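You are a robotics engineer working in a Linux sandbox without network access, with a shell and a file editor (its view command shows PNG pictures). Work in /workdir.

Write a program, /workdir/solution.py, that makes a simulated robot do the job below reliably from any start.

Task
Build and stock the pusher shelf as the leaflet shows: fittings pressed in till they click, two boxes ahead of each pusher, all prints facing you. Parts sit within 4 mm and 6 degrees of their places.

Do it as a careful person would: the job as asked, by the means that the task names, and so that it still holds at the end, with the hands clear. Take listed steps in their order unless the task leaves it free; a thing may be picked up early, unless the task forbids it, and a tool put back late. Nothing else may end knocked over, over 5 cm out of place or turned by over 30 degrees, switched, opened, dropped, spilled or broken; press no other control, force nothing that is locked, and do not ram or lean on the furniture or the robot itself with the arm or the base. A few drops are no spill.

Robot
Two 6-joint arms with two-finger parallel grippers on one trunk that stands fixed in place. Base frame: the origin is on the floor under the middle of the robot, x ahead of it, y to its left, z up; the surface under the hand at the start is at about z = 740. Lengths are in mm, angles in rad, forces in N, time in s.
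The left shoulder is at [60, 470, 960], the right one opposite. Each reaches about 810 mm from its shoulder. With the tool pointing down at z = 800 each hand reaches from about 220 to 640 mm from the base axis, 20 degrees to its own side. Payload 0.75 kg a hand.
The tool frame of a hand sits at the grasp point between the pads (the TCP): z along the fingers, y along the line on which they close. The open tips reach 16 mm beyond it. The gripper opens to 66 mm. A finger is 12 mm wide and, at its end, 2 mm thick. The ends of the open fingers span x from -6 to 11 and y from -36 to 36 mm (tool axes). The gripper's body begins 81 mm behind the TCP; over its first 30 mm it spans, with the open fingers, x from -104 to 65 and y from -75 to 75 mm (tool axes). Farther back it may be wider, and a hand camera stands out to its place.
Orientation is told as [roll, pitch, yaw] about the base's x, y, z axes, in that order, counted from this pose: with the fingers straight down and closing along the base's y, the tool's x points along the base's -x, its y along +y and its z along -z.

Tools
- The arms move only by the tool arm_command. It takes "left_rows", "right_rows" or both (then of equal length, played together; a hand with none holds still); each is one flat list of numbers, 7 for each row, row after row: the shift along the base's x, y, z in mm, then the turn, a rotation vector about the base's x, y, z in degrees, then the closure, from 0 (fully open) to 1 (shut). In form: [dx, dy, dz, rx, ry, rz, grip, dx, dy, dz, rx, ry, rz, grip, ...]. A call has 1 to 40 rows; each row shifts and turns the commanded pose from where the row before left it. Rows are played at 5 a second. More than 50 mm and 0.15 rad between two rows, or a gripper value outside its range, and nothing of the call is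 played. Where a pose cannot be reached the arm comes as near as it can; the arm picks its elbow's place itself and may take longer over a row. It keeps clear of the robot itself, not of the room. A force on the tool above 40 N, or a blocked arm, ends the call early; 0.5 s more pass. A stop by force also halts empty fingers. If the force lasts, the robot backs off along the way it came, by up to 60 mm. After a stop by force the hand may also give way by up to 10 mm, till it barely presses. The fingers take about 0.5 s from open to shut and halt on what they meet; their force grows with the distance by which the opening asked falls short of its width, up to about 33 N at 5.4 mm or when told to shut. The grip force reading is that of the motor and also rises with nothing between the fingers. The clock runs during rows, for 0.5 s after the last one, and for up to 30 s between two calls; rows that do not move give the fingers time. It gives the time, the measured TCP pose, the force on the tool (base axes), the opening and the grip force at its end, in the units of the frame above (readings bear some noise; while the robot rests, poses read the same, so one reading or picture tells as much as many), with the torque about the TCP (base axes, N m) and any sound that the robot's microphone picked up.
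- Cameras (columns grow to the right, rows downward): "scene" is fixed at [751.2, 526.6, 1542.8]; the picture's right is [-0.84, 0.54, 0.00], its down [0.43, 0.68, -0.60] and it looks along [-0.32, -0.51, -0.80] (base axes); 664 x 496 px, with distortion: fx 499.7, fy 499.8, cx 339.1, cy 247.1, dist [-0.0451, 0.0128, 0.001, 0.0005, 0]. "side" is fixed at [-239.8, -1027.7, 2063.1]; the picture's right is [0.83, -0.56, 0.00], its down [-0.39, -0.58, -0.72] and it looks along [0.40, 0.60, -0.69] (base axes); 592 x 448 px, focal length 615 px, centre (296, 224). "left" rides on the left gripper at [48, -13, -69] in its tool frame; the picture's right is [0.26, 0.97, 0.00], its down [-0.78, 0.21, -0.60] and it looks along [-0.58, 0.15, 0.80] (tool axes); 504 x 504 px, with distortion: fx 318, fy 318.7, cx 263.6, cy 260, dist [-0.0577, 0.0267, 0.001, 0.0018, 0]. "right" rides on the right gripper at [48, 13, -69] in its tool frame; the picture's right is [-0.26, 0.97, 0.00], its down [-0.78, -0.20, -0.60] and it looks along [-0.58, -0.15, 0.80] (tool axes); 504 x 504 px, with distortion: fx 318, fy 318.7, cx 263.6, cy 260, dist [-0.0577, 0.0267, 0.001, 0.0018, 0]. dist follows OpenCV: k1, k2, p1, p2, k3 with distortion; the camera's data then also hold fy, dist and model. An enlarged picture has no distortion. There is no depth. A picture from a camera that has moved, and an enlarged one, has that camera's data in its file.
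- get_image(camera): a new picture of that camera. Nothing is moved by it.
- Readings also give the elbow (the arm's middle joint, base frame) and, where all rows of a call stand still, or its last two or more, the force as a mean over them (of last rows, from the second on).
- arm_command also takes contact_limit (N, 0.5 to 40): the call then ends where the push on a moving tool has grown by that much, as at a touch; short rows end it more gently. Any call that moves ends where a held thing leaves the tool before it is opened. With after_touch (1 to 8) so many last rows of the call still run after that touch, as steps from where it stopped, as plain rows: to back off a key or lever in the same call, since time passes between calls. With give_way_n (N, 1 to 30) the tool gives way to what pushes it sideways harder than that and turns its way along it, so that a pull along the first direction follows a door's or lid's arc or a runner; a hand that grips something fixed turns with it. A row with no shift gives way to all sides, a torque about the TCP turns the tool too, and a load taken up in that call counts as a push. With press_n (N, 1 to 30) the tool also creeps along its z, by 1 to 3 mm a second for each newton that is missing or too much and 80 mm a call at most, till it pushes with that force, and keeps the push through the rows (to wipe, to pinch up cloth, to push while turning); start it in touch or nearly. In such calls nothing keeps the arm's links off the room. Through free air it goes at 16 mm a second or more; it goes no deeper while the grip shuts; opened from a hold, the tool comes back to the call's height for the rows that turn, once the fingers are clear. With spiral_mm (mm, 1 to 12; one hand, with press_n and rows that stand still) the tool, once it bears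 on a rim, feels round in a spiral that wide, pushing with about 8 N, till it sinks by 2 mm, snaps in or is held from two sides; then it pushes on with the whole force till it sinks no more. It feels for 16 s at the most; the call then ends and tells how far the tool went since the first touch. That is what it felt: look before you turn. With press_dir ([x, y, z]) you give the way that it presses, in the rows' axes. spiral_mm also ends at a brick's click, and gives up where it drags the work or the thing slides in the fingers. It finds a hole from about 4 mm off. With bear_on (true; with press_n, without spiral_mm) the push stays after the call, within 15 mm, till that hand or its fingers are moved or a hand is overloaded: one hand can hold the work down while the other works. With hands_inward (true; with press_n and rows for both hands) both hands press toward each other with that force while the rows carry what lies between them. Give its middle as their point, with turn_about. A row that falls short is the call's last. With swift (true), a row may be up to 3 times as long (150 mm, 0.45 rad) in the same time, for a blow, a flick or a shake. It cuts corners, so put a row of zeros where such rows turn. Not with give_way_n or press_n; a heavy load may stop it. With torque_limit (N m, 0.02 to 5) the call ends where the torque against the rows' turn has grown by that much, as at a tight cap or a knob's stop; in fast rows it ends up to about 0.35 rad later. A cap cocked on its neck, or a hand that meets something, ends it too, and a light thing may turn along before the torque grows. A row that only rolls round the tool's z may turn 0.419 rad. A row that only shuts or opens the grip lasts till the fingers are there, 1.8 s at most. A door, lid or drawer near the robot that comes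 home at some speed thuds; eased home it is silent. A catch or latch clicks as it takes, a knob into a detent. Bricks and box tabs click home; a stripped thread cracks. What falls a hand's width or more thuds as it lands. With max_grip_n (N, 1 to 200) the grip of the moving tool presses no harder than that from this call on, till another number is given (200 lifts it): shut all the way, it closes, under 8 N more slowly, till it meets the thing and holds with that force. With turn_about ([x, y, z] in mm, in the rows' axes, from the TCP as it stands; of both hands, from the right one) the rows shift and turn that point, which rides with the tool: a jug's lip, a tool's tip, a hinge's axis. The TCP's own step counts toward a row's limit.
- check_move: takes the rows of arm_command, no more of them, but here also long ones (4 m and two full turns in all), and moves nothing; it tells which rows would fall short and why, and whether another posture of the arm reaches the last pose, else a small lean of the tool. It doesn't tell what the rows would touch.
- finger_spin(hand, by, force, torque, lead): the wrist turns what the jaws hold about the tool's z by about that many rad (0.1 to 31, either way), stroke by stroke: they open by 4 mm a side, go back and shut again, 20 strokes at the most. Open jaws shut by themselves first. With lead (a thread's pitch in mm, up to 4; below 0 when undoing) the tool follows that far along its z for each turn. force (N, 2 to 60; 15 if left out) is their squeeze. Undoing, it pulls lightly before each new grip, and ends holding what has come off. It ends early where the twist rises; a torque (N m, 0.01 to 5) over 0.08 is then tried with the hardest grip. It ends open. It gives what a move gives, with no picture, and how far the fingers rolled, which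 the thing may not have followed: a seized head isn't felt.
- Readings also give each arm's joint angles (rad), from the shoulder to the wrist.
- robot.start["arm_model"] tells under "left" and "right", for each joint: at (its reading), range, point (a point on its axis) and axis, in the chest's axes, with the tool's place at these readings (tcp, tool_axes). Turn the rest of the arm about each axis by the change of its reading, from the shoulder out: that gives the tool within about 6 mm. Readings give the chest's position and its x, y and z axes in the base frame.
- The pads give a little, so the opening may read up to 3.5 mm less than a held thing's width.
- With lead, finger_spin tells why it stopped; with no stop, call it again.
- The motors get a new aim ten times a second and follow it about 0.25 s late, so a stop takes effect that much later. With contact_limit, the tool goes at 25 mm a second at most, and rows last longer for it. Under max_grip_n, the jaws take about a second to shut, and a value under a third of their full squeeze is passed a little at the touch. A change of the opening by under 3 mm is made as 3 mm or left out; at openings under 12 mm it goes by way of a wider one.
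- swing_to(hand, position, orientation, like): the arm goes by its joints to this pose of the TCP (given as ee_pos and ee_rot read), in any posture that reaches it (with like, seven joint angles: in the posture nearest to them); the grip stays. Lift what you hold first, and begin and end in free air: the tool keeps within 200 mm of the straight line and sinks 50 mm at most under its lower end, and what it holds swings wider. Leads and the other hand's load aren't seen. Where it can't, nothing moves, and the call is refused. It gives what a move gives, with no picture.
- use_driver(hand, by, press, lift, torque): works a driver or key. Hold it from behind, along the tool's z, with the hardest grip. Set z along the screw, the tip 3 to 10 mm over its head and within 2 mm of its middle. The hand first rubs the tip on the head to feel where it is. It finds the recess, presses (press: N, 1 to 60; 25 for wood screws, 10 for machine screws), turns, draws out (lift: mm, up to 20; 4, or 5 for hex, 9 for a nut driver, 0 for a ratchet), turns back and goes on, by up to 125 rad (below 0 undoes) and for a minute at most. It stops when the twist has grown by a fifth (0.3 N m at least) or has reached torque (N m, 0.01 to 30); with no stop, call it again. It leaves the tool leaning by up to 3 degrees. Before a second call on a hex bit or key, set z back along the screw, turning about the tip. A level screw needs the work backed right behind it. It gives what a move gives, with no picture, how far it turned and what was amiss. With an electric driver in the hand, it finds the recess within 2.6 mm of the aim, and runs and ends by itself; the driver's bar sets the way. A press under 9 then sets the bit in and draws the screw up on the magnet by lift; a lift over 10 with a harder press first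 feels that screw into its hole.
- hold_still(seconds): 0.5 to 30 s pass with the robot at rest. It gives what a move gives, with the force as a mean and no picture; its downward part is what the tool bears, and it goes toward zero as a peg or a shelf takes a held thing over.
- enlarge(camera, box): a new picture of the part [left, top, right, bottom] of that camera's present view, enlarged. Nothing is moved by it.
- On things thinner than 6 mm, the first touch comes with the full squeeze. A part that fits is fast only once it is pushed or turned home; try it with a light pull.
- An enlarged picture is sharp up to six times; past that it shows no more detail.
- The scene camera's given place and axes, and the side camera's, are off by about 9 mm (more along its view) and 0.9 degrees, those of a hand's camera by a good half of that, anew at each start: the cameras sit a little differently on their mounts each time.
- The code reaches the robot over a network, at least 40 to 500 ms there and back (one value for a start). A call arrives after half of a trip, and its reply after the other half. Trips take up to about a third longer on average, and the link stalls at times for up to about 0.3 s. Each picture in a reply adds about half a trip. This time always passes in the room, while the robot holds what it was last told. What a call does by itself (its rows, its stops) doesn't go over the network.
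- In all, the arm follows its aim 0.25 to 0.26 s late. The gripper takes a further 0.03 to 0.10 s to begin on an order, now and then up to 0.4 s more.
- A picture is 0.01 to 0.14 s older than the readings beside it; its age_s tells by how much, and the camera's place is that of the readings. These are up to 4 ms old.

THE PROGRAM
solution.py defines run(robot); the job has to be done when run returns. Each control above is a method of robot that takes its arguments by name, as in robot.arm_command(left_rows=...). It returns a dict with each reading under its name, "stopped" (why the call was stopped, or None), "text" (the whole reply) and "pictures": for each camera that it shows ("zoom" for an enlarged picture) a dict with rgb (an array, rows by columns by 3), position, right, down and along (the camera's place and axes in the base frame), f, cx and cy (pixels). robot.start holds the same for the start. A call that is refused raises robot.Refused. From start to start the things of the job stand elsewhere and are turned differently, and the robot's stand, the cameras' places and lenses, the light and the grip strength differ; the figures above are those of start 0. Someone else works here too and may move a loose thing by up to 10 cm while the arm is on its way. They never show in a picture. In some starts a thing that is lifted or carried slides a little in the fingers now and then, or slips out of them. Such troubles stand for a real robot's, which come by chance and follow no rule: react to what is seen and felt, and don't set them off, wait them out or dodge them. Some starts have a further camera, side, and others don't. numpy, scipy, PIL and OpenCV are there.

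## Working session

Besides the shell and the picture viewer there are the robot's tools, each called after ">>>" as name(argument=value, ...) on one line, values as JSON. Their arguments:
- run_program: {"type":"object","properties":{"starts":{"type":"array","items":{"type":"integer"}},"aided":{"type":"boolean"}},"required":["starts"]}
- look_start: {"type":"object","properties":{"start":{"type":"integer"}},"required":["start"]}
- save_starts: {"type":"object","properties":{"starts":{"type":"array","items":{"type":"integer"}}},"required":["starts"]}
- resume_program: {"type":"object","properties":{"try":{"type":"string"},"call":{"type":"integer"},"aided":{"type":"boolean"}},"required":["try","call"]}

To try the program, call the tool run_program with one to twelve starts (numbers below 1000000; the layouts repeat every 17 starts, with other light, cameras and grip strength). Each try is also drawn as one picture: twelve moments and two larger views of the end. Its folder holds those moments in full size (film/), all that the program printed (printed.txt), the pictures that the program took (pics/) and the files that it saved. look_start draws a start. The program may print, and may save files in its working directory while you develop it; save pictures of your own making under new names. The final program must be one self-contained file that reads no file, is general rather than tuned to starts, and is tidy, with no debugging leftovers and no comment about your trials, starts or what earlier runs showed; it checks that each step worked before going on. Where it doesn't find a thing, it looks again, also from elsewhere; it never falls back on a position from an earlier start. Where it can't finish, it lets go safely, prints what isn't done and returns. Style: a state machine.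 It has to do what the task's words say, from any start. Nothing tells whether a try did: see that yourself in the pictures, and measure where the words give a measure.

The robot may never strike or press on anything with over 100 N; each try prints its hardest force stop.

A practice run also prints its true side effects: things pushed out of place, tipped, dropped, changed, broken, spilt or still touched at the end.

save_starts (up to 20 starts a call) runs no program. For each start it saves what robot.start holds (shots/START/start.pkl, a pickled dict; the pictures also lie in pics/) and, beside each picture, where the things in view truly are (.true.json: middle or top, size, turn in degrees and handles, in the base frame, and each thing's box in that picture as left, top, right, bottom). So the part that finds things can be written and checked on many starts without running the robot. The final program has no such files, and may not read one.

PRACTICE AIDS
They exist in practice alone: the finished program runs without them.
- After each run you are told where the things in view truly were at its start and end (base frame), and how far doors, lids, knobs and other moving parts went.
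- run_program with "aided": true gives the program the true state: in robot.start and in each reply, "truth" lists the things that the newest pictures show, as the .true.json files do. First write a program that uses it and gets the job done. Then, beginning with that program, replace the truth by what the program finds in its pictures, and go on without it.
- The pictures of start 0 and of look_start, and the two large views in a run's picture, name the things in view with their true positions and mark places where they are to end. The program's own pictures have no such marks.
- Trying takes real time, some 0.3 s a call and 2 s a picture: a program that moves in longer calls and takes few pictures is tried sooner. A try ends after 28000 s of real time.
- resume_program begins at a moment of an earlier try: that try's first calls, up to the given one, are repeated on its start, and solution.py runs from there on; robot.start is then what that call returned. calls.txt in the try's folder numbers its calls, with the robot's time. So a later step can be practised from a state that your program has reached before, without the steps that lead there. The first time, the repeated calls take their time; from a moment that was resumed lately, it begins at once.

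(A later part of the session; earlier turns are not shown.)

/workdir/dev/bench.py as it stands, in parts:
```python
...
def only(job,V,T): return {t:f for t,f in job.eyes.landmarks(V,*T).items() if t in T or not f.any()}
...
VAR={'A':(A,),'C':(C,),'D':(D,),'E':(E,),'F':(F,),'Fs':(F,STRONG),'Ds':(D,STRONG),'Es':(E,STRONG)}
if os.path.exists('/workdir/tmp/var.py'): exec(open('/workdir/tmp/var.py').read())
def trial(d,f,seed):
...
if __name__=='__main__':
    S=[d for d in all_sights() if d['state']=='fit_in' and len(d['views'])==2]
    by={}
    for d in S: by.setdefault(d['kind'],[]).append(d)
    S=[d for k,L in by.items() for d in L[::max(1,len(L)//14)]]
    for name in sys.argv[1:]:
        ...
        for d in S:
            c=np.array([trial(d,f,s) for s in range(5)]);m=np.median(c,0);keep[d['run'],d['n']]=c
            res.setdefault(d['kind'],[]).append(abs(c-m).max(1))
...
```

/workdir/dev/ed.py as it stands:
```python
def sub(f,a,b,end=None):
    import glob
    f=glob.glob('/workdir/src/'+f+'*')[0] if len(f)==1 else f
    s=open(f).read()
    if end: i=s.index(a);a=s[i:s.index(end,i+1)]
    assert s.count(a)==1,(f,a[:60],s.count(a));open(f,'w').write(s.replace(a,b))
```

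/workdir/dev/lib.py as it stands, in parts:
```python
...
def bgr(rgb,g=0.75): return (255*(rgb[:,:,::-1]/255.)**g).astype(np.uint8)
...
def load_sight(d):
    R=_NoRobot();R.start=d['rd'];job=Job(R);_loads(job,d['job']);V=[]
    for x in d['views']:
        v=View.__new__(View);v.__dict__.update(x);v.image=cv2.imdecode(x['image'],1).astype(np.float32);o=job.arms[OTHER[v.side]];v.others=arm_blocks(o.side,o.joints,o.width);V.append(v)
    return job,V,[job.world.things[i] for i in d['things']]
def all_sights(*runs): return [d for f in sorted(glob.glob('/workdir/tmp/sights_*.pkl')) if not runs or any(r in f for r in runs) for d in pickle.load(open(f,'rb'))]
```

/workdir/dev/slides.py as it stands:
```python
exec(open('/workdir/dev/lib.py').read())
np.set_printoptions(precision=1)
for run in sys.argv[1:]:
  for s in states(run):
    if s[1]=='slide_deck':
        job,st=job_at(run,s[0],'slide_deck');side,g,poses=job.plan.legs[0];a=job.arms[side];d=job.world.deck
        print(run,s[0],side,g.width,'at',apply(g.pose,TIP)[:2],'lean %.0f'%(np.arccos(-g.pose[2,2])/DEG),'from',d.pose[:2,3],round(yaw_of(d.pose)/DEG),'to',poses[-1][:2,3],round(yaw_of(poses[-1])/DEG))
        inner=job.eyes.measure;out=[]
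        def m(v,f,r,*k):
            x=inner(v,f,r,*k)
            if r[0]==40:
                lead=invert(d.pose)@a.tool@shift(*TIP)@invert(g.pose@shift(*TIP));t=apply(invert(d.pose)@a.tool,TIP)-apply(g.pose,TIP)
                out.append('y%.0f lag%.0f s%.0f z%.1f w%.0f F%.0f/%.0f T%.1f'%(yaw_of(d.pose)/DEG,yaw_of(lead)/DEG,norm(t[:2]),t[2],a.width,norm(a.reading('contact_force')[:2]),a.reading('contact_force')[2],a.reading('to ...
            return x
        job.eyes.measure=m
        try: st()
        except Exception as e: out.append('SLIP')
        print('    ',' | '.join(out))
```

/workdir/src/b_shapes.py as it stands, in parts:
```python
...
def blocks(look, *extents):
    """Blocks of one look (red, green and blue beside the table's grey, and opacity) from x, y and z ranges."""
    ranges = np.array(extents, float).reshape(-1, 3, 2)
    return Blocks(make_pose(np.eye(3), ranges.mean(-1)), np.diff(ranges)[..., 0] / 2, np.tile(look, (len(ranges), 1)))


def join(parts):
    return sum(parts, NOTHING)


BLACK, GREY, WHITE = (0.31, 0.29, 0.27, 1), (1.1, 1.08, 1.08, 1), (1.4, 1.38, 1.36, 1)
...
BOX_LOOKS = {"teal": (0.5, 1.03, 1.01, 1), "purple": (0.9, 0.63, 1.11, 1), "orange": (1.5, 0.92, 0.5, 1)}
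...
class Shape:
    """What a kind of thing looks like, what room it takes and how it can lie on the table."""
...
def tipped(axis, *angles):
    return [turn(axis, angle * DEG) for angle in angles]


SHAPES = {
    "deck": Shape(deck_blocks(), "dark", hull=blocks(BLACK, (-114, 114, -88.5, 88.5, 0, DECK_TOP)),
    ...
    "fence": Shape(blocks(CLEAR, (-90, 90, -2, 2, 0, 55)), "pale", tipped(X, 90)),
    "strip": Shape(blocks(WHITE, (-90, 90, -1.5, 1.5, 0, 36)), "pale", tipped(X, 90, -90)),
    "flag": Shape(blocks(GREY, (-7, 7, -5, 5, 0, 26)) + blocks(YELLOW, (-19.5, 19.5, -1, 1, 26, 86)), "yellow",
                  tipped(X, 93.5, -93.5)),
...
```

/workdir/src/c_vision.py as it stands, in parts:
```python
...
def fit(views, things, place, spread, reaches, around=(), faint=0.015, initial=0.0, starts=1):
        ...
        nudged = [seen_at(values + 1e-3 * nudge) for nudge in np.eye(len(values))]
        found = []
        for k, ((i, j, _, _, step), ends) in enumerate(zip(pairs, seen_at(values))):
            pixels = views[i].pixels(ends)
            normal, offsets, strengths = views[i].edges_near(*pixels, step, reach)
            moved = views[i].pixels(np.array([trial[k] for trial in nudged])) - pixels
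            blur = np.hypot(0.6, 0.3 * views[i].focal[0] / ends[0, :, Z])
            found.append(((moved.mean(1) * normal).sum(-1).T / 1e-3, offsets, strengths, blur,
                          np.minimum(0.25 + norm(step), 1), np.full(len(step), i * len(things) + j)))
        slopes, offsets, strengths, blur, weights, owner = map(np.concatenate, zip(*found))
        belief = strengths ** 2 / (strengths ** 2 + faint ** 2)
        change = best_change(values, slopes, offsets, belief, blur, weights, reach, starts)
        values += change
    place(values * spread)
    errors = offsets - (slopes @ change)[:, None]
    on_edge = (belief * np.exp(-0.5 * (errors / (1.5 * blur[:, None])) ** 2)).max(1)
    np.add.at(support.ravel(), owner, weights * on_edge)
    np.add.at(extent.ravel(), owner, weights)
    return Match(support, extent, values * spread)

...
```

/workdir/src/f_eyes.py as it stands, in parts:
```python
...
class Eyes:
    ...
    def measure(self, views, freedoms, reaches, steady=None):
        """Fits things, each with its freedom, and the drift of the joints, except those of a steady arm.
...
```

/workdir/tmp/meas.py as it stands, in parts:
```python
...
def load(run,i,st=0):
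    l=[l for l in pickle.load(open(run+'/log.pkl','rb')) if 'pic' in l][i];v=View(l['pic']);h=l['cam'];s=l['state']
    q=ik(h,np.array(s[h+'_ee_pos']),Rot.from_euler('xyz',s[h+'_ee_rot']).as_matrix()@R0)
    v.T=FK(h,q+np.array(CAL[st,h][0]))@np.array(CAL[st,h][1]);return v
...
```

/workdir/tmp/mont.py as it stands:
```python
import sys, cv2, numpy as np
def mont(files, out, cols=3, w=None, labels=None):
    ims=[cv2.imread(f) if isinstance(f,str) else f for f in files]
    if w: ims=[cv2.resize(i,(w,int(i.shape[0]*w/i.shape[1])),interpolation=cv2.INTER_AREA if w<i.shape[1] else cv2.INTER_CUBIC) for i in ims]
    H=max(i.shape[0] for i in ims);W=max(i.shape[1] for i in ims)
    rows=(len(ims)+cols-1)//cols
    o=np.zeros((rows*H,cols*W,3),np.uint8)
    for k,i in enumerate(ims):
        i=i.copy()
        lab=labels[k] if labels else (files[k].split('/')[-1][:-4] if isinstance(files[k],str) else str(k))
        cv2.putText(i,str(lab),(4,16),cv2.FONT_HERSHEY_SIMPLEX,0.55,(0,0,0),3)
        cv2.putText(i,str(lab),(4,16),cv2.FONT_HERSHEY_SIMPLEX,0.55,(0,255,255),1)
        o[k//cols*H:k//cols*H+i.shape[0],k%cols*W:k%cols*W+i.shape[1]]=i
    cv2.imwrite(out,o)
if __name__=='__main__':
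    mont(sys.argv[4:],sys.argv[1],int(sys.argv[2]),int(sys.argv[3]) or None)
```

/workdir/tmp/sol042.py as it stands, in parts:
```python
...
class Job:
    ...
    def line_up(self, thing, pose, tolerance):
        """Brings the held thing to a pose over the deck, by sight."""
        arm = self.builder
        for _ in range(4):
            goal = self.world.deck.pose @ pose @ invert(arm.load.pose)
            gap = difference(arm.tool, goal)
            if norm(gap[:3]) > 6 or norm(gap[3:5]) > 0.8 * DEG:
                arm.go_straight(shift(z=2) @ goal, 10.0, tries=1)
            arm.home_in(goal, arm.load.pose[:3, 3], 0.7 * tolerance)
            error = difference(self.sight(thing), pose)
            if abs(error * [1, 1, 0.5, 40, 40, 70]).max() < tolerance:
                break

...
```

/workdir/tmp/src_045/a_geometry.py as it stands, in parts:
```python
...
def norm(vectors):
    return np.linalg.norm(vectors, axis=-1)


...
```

View /workdir/tmp/a.png

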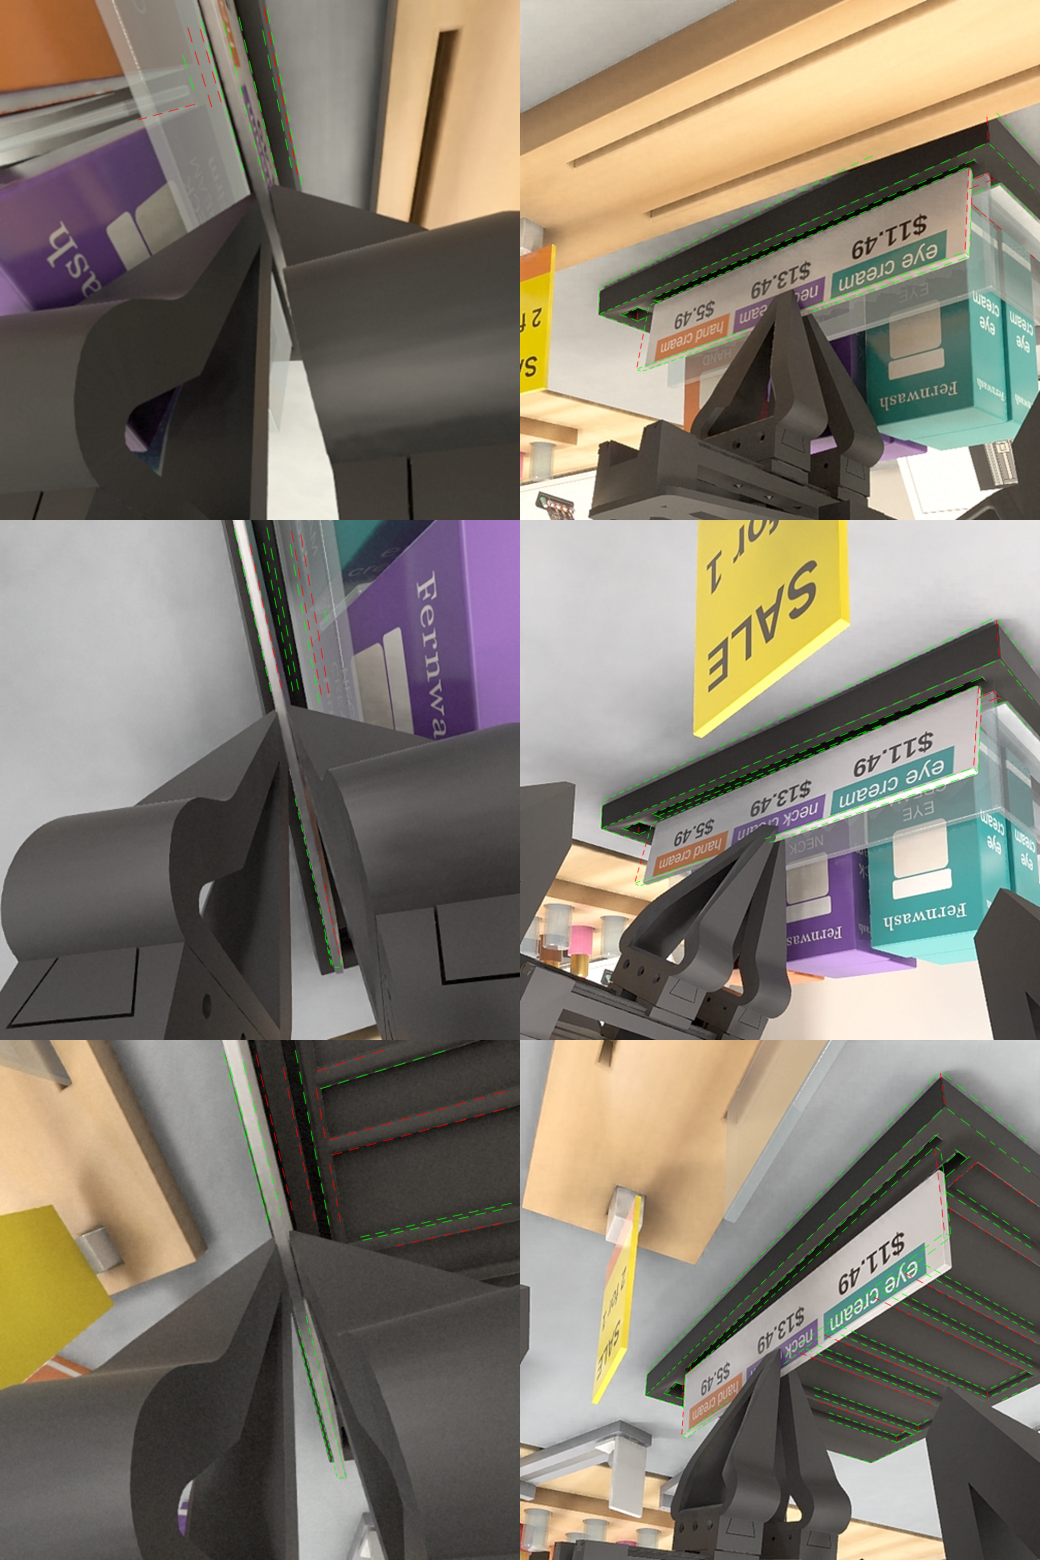

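```bash
cd /workdir && export OMP_NUM_THREADS=1 OPENBLAS_NUM_THREADS=1 && python3 - <<'E'
import json,glob
f=glob.glob('/workdir/shots/0/pics/*scene*.true.json')+glob.glob('/workdir/shots/0/*scene*.true.json')
J=json.load(open(f[0]));J=J if isinstance(J,list) else J.get('things',J)
for t in J:
    if any(k in t['name'] for k in('strip','fence','deck')): print(t['name'],t['size'])
E
cat > tmp/t.py <<'E'
exec(open('/workdir/dev/lib.py').read())
S={(d['run'][-1],d['n']):d for d in all_sights('start2','start4')}
ims=[]
for key in (('4',150),('2',993)):
    job,V,T=load_sight(S[key]);v=V[1]
    im=cv2.resize(bgr(v.image),None,fx=2.5,fy=2.5,interpolation=cv2.INTER_CUBIC);print(v.image.shape)
    ims.append(im[250:1000,250:1200] if key[0]=='4' else im[300:1000,250:1200])
cv2.imwrite('tmp/a.png',np.vstack(ims))
E
python3 tmp/t.py
```

```text
pusher shelf deck [228.0, 177.0, 16.0]
price strip [180.0, 3.0, 36.0]
front fence [180.0, 4.0, 55.0]
(504, 504, 3)
(504, 504, 3)
```

View /workdir/tmp/a.png

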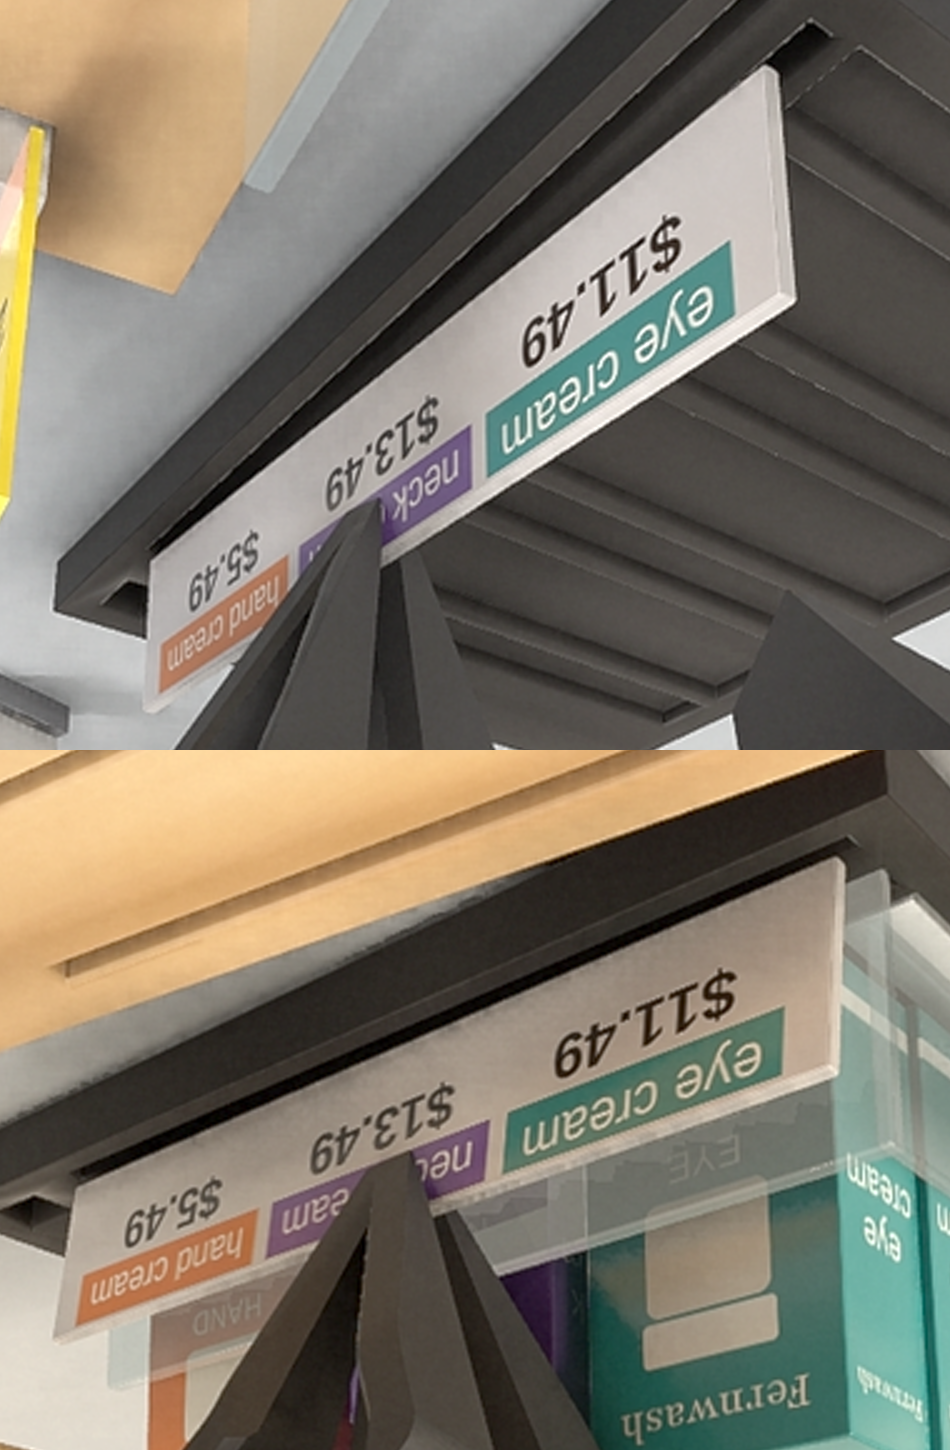

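```bash
cd /workdir && export OMP_NUM_THREADS=1 OPENBLAS_NUM_THREADS=1 && python3 - <<'E'
import cv2,numpy as np
np.set_printoptions(precision=1,suppress=True)
M=np.float32([(-90,0),(-90,36),(90,36),(90,0)])
for C,P in (([(836,857),(831,1070),(53,1341),(76,1187)],[(783,1008),(781,1073),(503,1173),(508,1113),(490,1121),(485,1179),(266,1257),(272,1202),(257,1210),(252,1263),(77,1326),(83,1277)]),
            ([(762,66),(780,298),(142,712),(149,562)],[(731,241),(735,312),(488,477),(486,413),(471,424),(472,488),(288,556),(161,640),(159,693)])):
    H=cv2.getPerspectiveTransform(np.float32(C),M);print(cv2.perspectiveTransform(np.float32([P]),H)[0].round(1).tolist())
E
grep -n "\.parts\|\.hull\[:1\]\|shape.hull.halves\|shape.hull.poses\|shape.length" src/*.py | cut -c1-170; sed -n 232,330p src/c_vision.py
```

```text
[[-81.80000305175781, 22.600000381469727], [-81.9000015258789, 33.599998474121094], [-30.0, 33.900001525878906], [-30.0, 22.700000762939453], [-26.200000762939453, 22.899999618530273], [-26.100000381469727, 33.79999923706055], [26.299999237060547, 33.900001525878906], [26.399999618530273, 22.5], [30.399999618530273, 23.0], [30.0, 34.099998474121094], [82.30000305175781, 34.400001525878906], [82.69999694824219, 23.200000762939453]]
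[[-82.69999694824219, 22.899999618530273], [-82.5, 33.79999923706055], [-30.5, 34.20000076293945], [-30.299999237060547, 22.600000381469727], [-26.399999618530273, 22.700000762939453], [-26.399999618530273, 34.29999923706055], [29.899999618530273, 23.200000762939453], [82.30000305175781, 21.700000762939453], [82.0999984741211, 34.099998474121094]]
src/b_shapes.py:128:        self.parts, self.hue, self.hull = parts, hue, hull or parts
src/b_shapes.py:193:        return self.shape.parts.at(self.pose)
src/c_vision.py:117:        scene = join([thing.parts for thing in (*things, *around)]) + TABLE_TOP
src/c_vision.py:210:            start, end, step = thing.outline(eye, thing.parts + TABLE_TOP)
src/c_vision.py:383:        _, drawn = (thing.parts + TABLE_TOP).trace(view.pose[:3, 3], view.rays(pixels.reshape(-1, 2)))
src/c_vision.py:389:        tinted, greenness = (drawn @ [-2, 1, 1] > 0.03) & (thing.parts.looks[-1, 3] < 1), seen @ [-2, 1, 1]
src/c_vision.py:406:    pivot = shift(*thing.parts.poses[0, :3, 3])
src/c_vision.py:420:    rivals = [Thing(thing.kind, thing.pose @ shift(*(slide * thing.shape.length))) for slide in (0, -10, 10, -22, 22)]
src/c_vision.py:429:    scene = join([thing.parts for thing in (box, *around)])
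src/e_plan.py:141:                    scene = join([thing.parts for thing in self.things]) + also
src/e_plan.py:157:        thinnest = thing.shape.hull.halves[-1, :2].argmin()
src/e_plan.py:158:        if thing.shape.hull.halves[-1, thinnest] < 3 and thing.pose[Z, Z] > 0.9:
src/e_plan.py:247:        middle = thing.shape.hull.poses[-1, :3, 3] + thing.shape.hull.halves[-1] * np.round(thing.pose[Z, :3])
src/g_job.py:309:        corners = thing.shape.hull[:1].at(poses[-1]).corners()[0]
src/g_job.py:381:        return thing.shape.hull[:1].at(self.sight(thing)).corners()[0, ::2, Z].max() - self.plan.step.seat[Z, 3]
                score += cv2.filter2D(aligned, -1, kernel, borderType=cv2.BORDER_CONSTANT)
        tint = self.tint(thing.shape.hue, 0.8 * (points[:, Z].max() - TABLE) if kind in BOX_LOOKS else 9)
        best = scores.max(0) * np.clip(2 * cv2.blur(tint, (radius // 3,) * 2), 0, 1)
        rows, columns = np.nonzero((best == cv2.dilate(best, np.ones((7, 7)))) & (best > 0.04))
        return [on_table(self.x[cell], self.y[cell], yaws[scores[:, cell[0], cell[1]].argmax()]) @ rest
                for cell in sorted(zip(rows, columns), key=lambda cell: -best[cell])[:count]]


def slid(pose, values):
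    """A pose shifted along the table and turned about the upright through its origin."""
    return make_pose(turn(Z, values[2])[:3, :3] @ pose[:3, :3], pose[:3, 3] + [*values[:2], 0])


def settle(views, thing, around=(), reaches=(7, 4, 3)):
    """Slides a thing on the table until it fits the views, each of which may be a little off."""
    start, cameras = thing.pose, np.array([view.pose for view in views]).reshape(-1, 4, 4)

    def place(values):
        thing.pose = slid(start, values[:3])
        for view, pose in zip(views, cameras @ shift(*values[3:].reshape(-1, 3).T)):
            view.pose = pose

    match = fit(views, [thing], place, [6, 6, 0.12] + [0.7] * 3 * len(views), reaches, around)
    for view, pose in zip(views, cameras):
        view.pose = pose
    return match


class FingerEdges:
    """The outline of the fingers near their tips, which shows where the hand's camera sits."""

    parts, pose = NOTHING, np.eye(4)

    def __init__(self, widths):
        self.widths = widths

    def outline(self, view, scene):
        found = []
        for side in (1, -1):
            front, back, outer, front_root, back_root = (
                np.array([[8.2, 0, 16], [-1.4, -0.1, 16], [8.2, 2, 16], [14.1, 14.2, -13], [-14.6, 3.35, -21]])
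                + [0, self.widths[view] / 2, 0]) * [1, side, 1]
            for start, end, marks in ((outer, front_root, np.linspace(0.05, 1, 6)), (back_root, back, np.linspace(0, 0.95, 6)),
                                      (back, front, np.linspace(0.15, 0.85, 4))):
                points = start + marks[:, None] * (end - start)
                found.append((points[:-1], points[1:], np.full((len(marks) - 1, 3), float(side))))
        return [np.concatenate(column) for column in zip(*found)]


def moved_mount(mount, values):
    """A camera's mount shifted, and turned about the fingertips."""
    return shift(*TIP) @ twist(values) @ shift(*-TIP) @ mount


def calibrate_mount(arm, widths):
    """Finds the camera's place on the hand from views of the fingers at several widths."""
    nominal = arm.mount

    def place(values):
        arm.mount = moved_mount(nominal, values)
        for view in widths:
            view.pose, view.free[:] = arm.mount, 1

    return fit(list(widths), [FingerEdges(widths)], place, [4, 4, 4, 0.006, 0.006, 0.006], (50, 30, 20, 10, 6, 3, 3), faint=0.05)


def calibration(arms, views, things, leeway):
    """The unknowns of a calibration: the things, the joints' offsets and what is left of the cameras' error."""
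    offsets = np.array([arm.offsets for arm in arms.values()])
    mounts, starts = [arm.mount for arm in arms.values()], [thing.pose for thing in things]
    owners = np.array([list(arms).index(view.side) for view in views])
    joints = np.array([view.joints for view in views])
    spread = np.concatenate([np.tile(np.array([25, 25, 0.08]) * leeway, len(things)),
                             np.tile([0.03 * leeway] * 6 + [0.2] * 3 + [0.006] * 3, len(arms)),
                             np.tile([0.5] * 3 + [0.002] * 3, len(views))])

    def place(values):
        slides, errors, own = np.split(values, np.cumsum([3 * len(things), 12 * len(arms)]))
        for thing, start, slide in zip(things, starts, slides.reshape(-1, 3)):
            thing.pose = slid(start, slide)
        cameras = np.zeros((len(views), 4, 4))
        for k, (arm, error) in enumerate(zip(arms.values(), errors.reshape(-1, 12))):
            arm.offsets, arm.mount = offsets[k] + error[:6], moved_mount(mounts[k], error[6:])
            cameras[owners == k] = tool_pose(arm.side, joints[owners == k] + arm.offsets) @ arm.mount
        for view, pose in zip(views, cameras @ twist(own.reshape(-1, 6))):
            view.pose = pose

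    return place, spread


def sight_deck(views):
    """Where the deck seems to be in each view that shows it; the views need not be calibrated."""
    sightings = {}
    for view in (view for view in views if view.shows(np.array([[540.0, 0.0, TABLE]]))[0]):
        least = 0.55
        for pose, quarter in itertools.product(Chart([view], (330, -300), (800, 320)).search("slab", np.eye(4), 2), (0, 1)):
            start = pose @ turn(Z, quarter * np.pi / 2)
            slab = Thing("slab", start)
```

```bash
cd /workdir && export OMP_NUM_THREADS=1 OPENBLAS_NUM_THREADS=1 && cat > tmp/e.py <<'E'
exec(open('dev/ed.py').read())
sub('b','''    "strip": Shape(blocks(WHITE, (-90, 90, -1.5, 1.5, 0, 36)), "pale", tipped(X, 90, -90)),
''','''    "strip": Shape(STRIP + join([blocks(look, (x - 26.2, x + 26.2, -1.52, -1.48, 22.7, 34))
                                 for x, look in zip((-56.1, 0, 56.1), BOX_LOOKS.values())]), "pale", tipped(X, 90, -90), hull=STRIP),
''')
sub('b','SHAPES = {','STRIP = blocks(WHITE, (-90, 90, -1.5, 1.5, 0, 36))\nSHAPES = {')
sub('c','''                          np.minimum(0.25 + norm(step), 1), np.full(len(step), i * len(things) + j)))
        slopes, offsets, strengths, blur, weights, owner = map(np.concatenate, zip(*found))
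        belief = strengths ** 2 / (strengths ** 2 + faint ** 2)
''','''                          norm(step), np.full(len(step), i * len(things) + j)))
        slopes, offsets, strengths, blur, contrast, owner = map(np.concatenate, zip(*found))
        weights = np.minimum(0.25 + contrast, 1)
        belief = strengths ** 2 / (strengths ** 2 + faint ** 2)
''')
s=open('dev/bench.py').read()
s=s.replace("and len(d['views'])==2]","and len(d['views'])==2 and not(d['run'][-1]=='6' and d['n']>900)]")
s=s[:s.index('STRONG=')]+"VAR={'A':(A,),'C':(C,),'F':(F,)}\n"+s[s.index('if os.path.exists'):]
s=s.replace("L[::max(1,len(L)//14)]]","L[::max(1,len(L)//(20 if k=='strip' else 14 if k=='fence' else 7))]]").replace('range(5)','range(4)')
open('dev/bench.py','w').write(s)
E
python3 tmp/e.py; cat > tmp/var.py <<'E'
def G(job,V,T): job.eyes.measure(V,only(job,V,T),(14,8,4,3))
def H(job,V,T): job.eyes.measure(V,only(job,V,T),(18,11,6,3,3))
def K(k): return ('+ faint ** 2)','+ np.maximum(faint, %f * contrast[:, None]) ** 2)'%k)
VAR.update(G=(G,),H=(H,),H3=(H,K(.03)),H6=(H,K(.06)),G3=(G,K(.03)),G6=(G,K(.06)),H10=(H,K(.1)))
E
(python3 dev/bench.py H H3 G6 & python3 dev/bench.py H6 H10 G; wait)
```

```text
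H   tra mean [0.  0.  0.1] >1.5: 0% | str mean [0.7 1.  1.6] >1.5: 25% | div mean [0.1 0.  0.1] >1.5: 0% | fen mean [1.  0.6 1.3] >1.5: 25% | fla mean [0.1 0.1 0.5] >1.5: 0% 108s
H6  tra mean [0. 0. 0.] >1.5: 0% | str mean [0.7 0.9 1.2] >1.5: 26% | div mean [0. 0. 0.] >1.5: 0% | fen mean [0.4 0.2 0.4] >1.5: 11% | fla mean [0.1 0.2 0.5] >1.5: 0% 109s
H3  tra mean [0.  0.  0.1] >1.5: 0% | str mean [0.6 1.  1.4] >1.5: 23% | div mean [0.1 0.  0.1] >1.5: 0% | fen mean [1.  0.5 1.2] >1.5: 30% | fla mean [0.1 0.1 0.2] >1.5: 0% 118s
H10 tra mean [0. 0. 0.] >1.5: 0% | str mean [0.5 0.5 0.9] >1.5: 13% | div mean [0.  0.  0.1] >1.5: 0% | fen mean [0.6 0.1 0.7] >1.5: 11% | fla mean [0.1 0.2 0.5] >1.5: 0% 119s
G6  tra mean [0.2 0.  0.2] >1.5: 0% | str mean [0.5 0.8 1.2] >1.5: 20% | div mean [0.  0.  0.1] >1.5: 0% | fen mean [0.9 0.2 0.8] >1.5: 27% | fla mean [0.1 0.2 0.8] >1.5: 0% 93s
G   tra mean [0.2 0.1 0.3] >1.5: 11% | str mean [1.  1.  1.9] >1.5: 31% | div mean [0.1 0.  0.1] >1.5: 0% | fen mean [1.2 0.5 1.2] >1.5: 33% | fla mean [0.1 0.2 0.6] >1.5: 0% 92s
```

```bash
cd /workdir && export OMP_NUM_THREADS=1 OPENBLAS_NUM_THREADS=1 && cat > tmp/var.py <<'E'
def H(job,V,T): job.eyes.measure(V,only(job,V,T),(18,11,6,3,3))
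def I(job,V,T): job.eyes.measure(V,only(job,V,T),(18,12,12,8,5,3,3))
def K(k): return ('offsets, belief, blur, weights, reach, starts)\n        values','offsets, strengths ** 2 / (strengths ** 2 + np.maximum(faint, %f * contrast[:, None]) ** 2), blur, weights, reach, starts)\n        values'%k)
VAR.update(H10=(H,K(.1)),H15=(H,K(.15)),H25=(H,K(.25)),I15=(I,K(.15)))
E
(python3 dev/bench.py H10 H25 & python3 dev/bench.py H15 I15; wait);  python3 -c "
import pickle,numpy as np
np.set_printoptions(precision=1,suppress=True,linewidth=200)
for nm in ('I15',):
  B=pickle.load(open(f'tmp/bench_{nm}.pkl','rb'))
  for k,c in B.items():
    L=np.ptp(c[0,:,0])
    if np.ptp(c[...,:2],axis=0).max()>1.5: print(k[0][-2:],k[1],'Yl',c[:,0,1],'Yr',c[:,2,1],'Zl',c[:,0,2],'Zr',c[:,2,2],'X',c[:,0,0])
"
```

```text
H10 tra mean [0. 0. 0.] >1.5: 0% | str mean [0.4 0.5 0.8] >1.5: 12% | div mean [0.  0.  0.1] >1.5: 0% | fen mean [0.6 0.1 0.7] >1.5: 11% | fla mean [0.1 0.2 0.5] >1.5: 0% 112s
H15 tra mean [0. 0. 0.] >1.5: 0% | str mean [0.3 0.4 0.5] >1.5: 9% | div mean [0.  0.  0.1] >1.5: 0% | fen mean [0.7 0.2 0.7] >1.5: 22% | fla mean [0.2 0.2 0.3] >1.5: 0% 114s
H25 tra mean [0. 0. 0.] >1.5: 0% | str mean [0.4 0.6 0.6] >1.5: 14% | div mean [0.  0.  0.1] >1.5: 0% | fen mean [0.8 0.3 0.9] >1.5: 25% | fla mean [0.3 0.2 0.9] >1.5: 0% 114s
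I15 tra mean [0. 0. 0.] >1.5: 0% | str mean [0.3 0.3 0.5] >1.5: 8% | div mean [0. 0. 0.] >1.5: 0% | fen mean [0.4 0.1 0.2] >1.5: 16% | fla mean [0.1 0.2 0.2] >1.5: 0% 161s
t2 958 Yl [-90.5 -84.1 -90.5 -83. ] Yr [-91.8 -89.8 -91.8 -89.6] Zl [16.6  8.4 16.6 10.5] Zr [ 0.4 19.5  0.4 21.1] X [-104.3  -99.9 -104.3 -100.6]
t2 970 Yl [-85.2 -78.3 -78.3 -77.8] Yr [-74.2 -82.4 -82.7 -82.5] Zl [25.3 20.2 20.1 19.9] Zr [20.7 24.2 24.5 24.2] X [-101.9 -108.3  -97.9 -108.2]
t2 978 Yl [-85.5 -83.4 -82.8 -82.8] Yr [-75.3 -74.3 -74.2 -74.1] Zl [18.4 16.9 16.4 16.4] Zr [18.5 17.7 17.6 17.6] X [-106.5 -105.2 -105.  -105. ]
t2 983 Yl [-85.2 -85.3 -85.1 -81.9] Yr [-77.6 -77.7 -77.6 -76.3] Zl [16.9 17.  16.8 14.6] Zr [18.7 18.7 18.6 17.6] X [-104.  -104.1 -103.9 -102.2]
t2 1007 Yl [-82.7 -84.3 -84.  -84.1] Yr [-82.5 -83.2 -83.3 -83.2] Zl [4.7 5.7 5.6 5.6] Zr [5.6 6.1 6.2 6.2] X [-101.9 -102.8 -102.8 -102.9]
t2 612 Yl [-71.3 -71.9 -71.3 -71.3] Yr [-72.1 -71.1 -72.1 -72. ] Zl [16.5 17.5 16.5 16.5] Zr [18.2 16.3 18.2 18.2] X [-107.9 -104.6 -107.9 -108. ]
t2 626 Yl [-70.5 -71.2 -71.3 -70.5] Yr [-71.  -69.5 -69.6 -71. ] Zl [15.5 15.9 15.9 15.1] Zr [6.  4.6 4.5 7.2] X [-105.6 -100.8 -101.  -105.4]
t6 456 Yl [-72.9 -73.  -72.9 -72.9] Yr [-71.4 -71.5 -71.4 -71.6] Zl [22.9 22.9 22.9 22.9] Zr [22.9 23.  22.9 22.9] X [-103.6 -103.4 -103.7 -106. ]
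```

```bash
cd /workdir && export OMP_NUM_THREADS=1 OPENBLAS_NUM_THREADS=1 && python3 dev/brief.py 045_start3 | cut -c1-400 | tail -12; python3 dev/slides.py 045_start3 045_start2 | cut -c1-200 | head -50; python3 dev/brief.py 045_start1 | cut -c1-700 | tail; python3 dev/brief.py 045_start9 | cut -c1-500 | tail -5
```

```text
 0:calibrate 14:survey
[64 t=107] reach track None score 33 [(right, 30, 0)] 70:pick 72:set_down
[80 t=136] reach deck None score 7 [(left, 41, 30)] 87:slide_deck !!slide_deck the left arm was stopped: stopped in row 7 (left 97:recover 100:search
[108 t=185] reach deck None score 7 [(left, 41, 38)] 114:slide_deck !!slide_deck the left arm was stopped: stopped in row 7 (left 118:recover 121:search
[129 t=224] reach deck None score 7 [(left, 41, 38)] 139:slide_deck !!slide_deck the left arm was stopped: stopped in row 7 (left 143:recover 146:search
[154 t=269] reach deck None score 7 [(left, 41, 38)] 161:slide_deck !!slide_deck the left arm was stopped: stopped in row 7 (left 165:recover 167:search
[175 t=311] reach deck None score 7 [(left, 41, 38)] 183:slide_deck !!slide_deck the left arm was stopped: stopped in row 3 (left 189:recover 191:search
[199 t=353] reach deck None score 7 [(left, 41, 38)] 205:slide_deck !!slide_deck the left arm was stopped: stopped in row 7 (left 209:recover 211:search
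[219 t=389] reach deck None score 7 [(left, 41, 30)] 226:slide_deck !!slide_deck the left arm was stopped: stopped in row 7 (left 230:recover 232:park 234:report
END 234 423.4
045_start3 87 left 41 at [-14.1 -20. ] lean 30 from [563.5  54.7] -161 to [543.6   4.1] -90
     y-161 lag1 s0 z1.5 w41 F17/9 T-0.3 | y-159 lag2 s3 z1.2 w41 F15/8 T-0.1 | y-152 lag4 s6 z1.4 w41 F12/5 T-0.3 | y-146 lag8 s7 z1.5 w42 F11/4 T-0.4 | SLIP
045_start3 114 left 41 at [-14.1   0. ] lean 38 from [537.4   7. ] -145 to [537.9   6.2] -90
     y-144 lag4 s2 z1.0 w41 F4/8 T-0.6 | SLIP
045_start3 139 left 41 at [-14.1   0. ] lean 38 from [539.1   6.2] -144 to [538.9   5.5] -90
     y-144 lag4 s3 z1.1 w41 F1/8 T-0.3 | SLIP
045_start3 161 left 41 at [-14.1   0. ] lean 38 from [537.5   5.1] -144 to [538.    5.8] -90
     y-143 lag4 s3 z1.1 w41 F2/6 T-0.4 | SLIP
045_start3 183 left 41 at [-14.1   0. ] lean 38 from [538.5   3.9] -143 to [536.5   6.8] -90
     y-143 lag3 s2 z1.2 w41 F6/4 T-0.6 | y-141 lag13 s0 z4.3 w42 F7/3 T-0.6 | SLIP
045_start3 205 left 41 at [-14.1   0. ] lean 38 from [535.9   6.7] -142 to [536.9   6.6] -90
     y-141 lag4 s3 z1.1 w41 F2/7 T-0.4 | SLIP
045_start3 226 left 41 at [-14.1   0. ] lean 30 from [534.4   9.3] -142 to [535.8   7.7] -95
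     y-141 lag4 s0 z1.2 w41 F2/4 T-0.5 | SLIP
045_start2 115 right 41 at [42. 25.] lean 0 from [560.3 -86.1] -179 to [558.4 -88.3] -146
     y-179 lag3 s1 z0.2 w42 F9/5 T-0.9 | y-173 lag11 s3 z0.3 w44 F2/2 T-0.8 | y-159 lag14 s3 z0.5 w45 F2/4 T-0.9 | y-148 lag16 s4 z0.4 w46 F5/5 T-1.0 | y-147 lag16 s4 z0.4 w46 F3/7 T-1.0 | y-146 lag16
045_start2 139 right 36.5 at [95.8  5. ] lean 0 from [564.4 -95.1] -146 to [ 524. -120.] -90
     y-146 lag3 s1 z0.6 w37 F4/8 T-0.8 | y-141 lag12 s4 z0.5 w40 F6/6 T-0.9 | y-127 lag16 s5 z0.5 w41 F7/4 T-0.9 | y-117 lag18 s5 z0.4 w42 F8/6 T-1.0 | y-107 lag21 s6 z0.6 w43 F9/7 T-1.1 | y-97 lag23 
045_start2 177 right 41 at [-14.1   0. ] lean 23 from [561.6 -98.1] -93 to [ 524. -120.] -90
     y-92 lag0 s0 z1.1 w41 F15/1 T0.1 | y-90 lag0 s1 z1.2 w41 F14/2 T0.1
[153 t=284] reach deck None score 9 [(left, 41, 15)] 162:slide_deck
[175 t=321] reach deck None score 13 [(right, 41, 23)] 187:slide_deck
[210 t=375] reach track right track score 34 [(right, 30, 0)] 219:pick 221:insert 227:fit_in !!fit_in the right track does not go in 247:recover 248:insert 253:fit_in !!fit_in the right track does not go in 276:recover 277:insert 281:fit_in !!fit_in the right track does not go in 307:recover 308:set_down
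[317 t=604] reach track right track score 34 [(right, 30, 0)] 324:pick 326:insert 330:fit_in !!fit_in the right track does not go in 363:recover 364:insert 368:fit_in !!fit_in the right track does not go in 391:recover 392:insert 397:fit_in !!fit_in the right track does not go in 421:recover 422:set_down
[431 t=833] reach track right track score 35 [(right, 30, 0)] 438:pick 440:insert 444:fit_in 459:press_home SNAP
[469 t=902] reach track middle track score 34 [(right, 30, 0)] 476:pick 478:insert 482:fit_in 500:press_home SNAP
[510 t=978] reach track left track score 14 [(right, 3.5, 0)] 518:pick 520:insert 524:fit_in 545:press_home SNAP
[555 t=1063] reach deck None score 18 [(right, 41, 0)] 562:slide_deck
[577 t=1096] reach divider divider 1 score 16 [(left, 44, 90), (right, 2.4, 23)] 588:pick !!pick the left arm was stopped: stopped in row 1 (left hand) 589:recover 592:park 594:report
END 594 1129.8
 0:calibrate 14:survey
[64 t=130] reach track None score 15 [(right, 30, 30)] 73:pick 75:set_down !!set_down the track does not get down to the table 81:recover 82:set_down !!set_down the track does not get down to the table 88:recover 89:set_down !!set_down the track does not get down to the table 93:recover 94:set_down !!set_down the track does not get down to the table 99:recover 100:set_down !!set_down the track does not get down to the table 104:recover 105:set_down !!set_down the track does not get down to the t
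END 142 282.4
```

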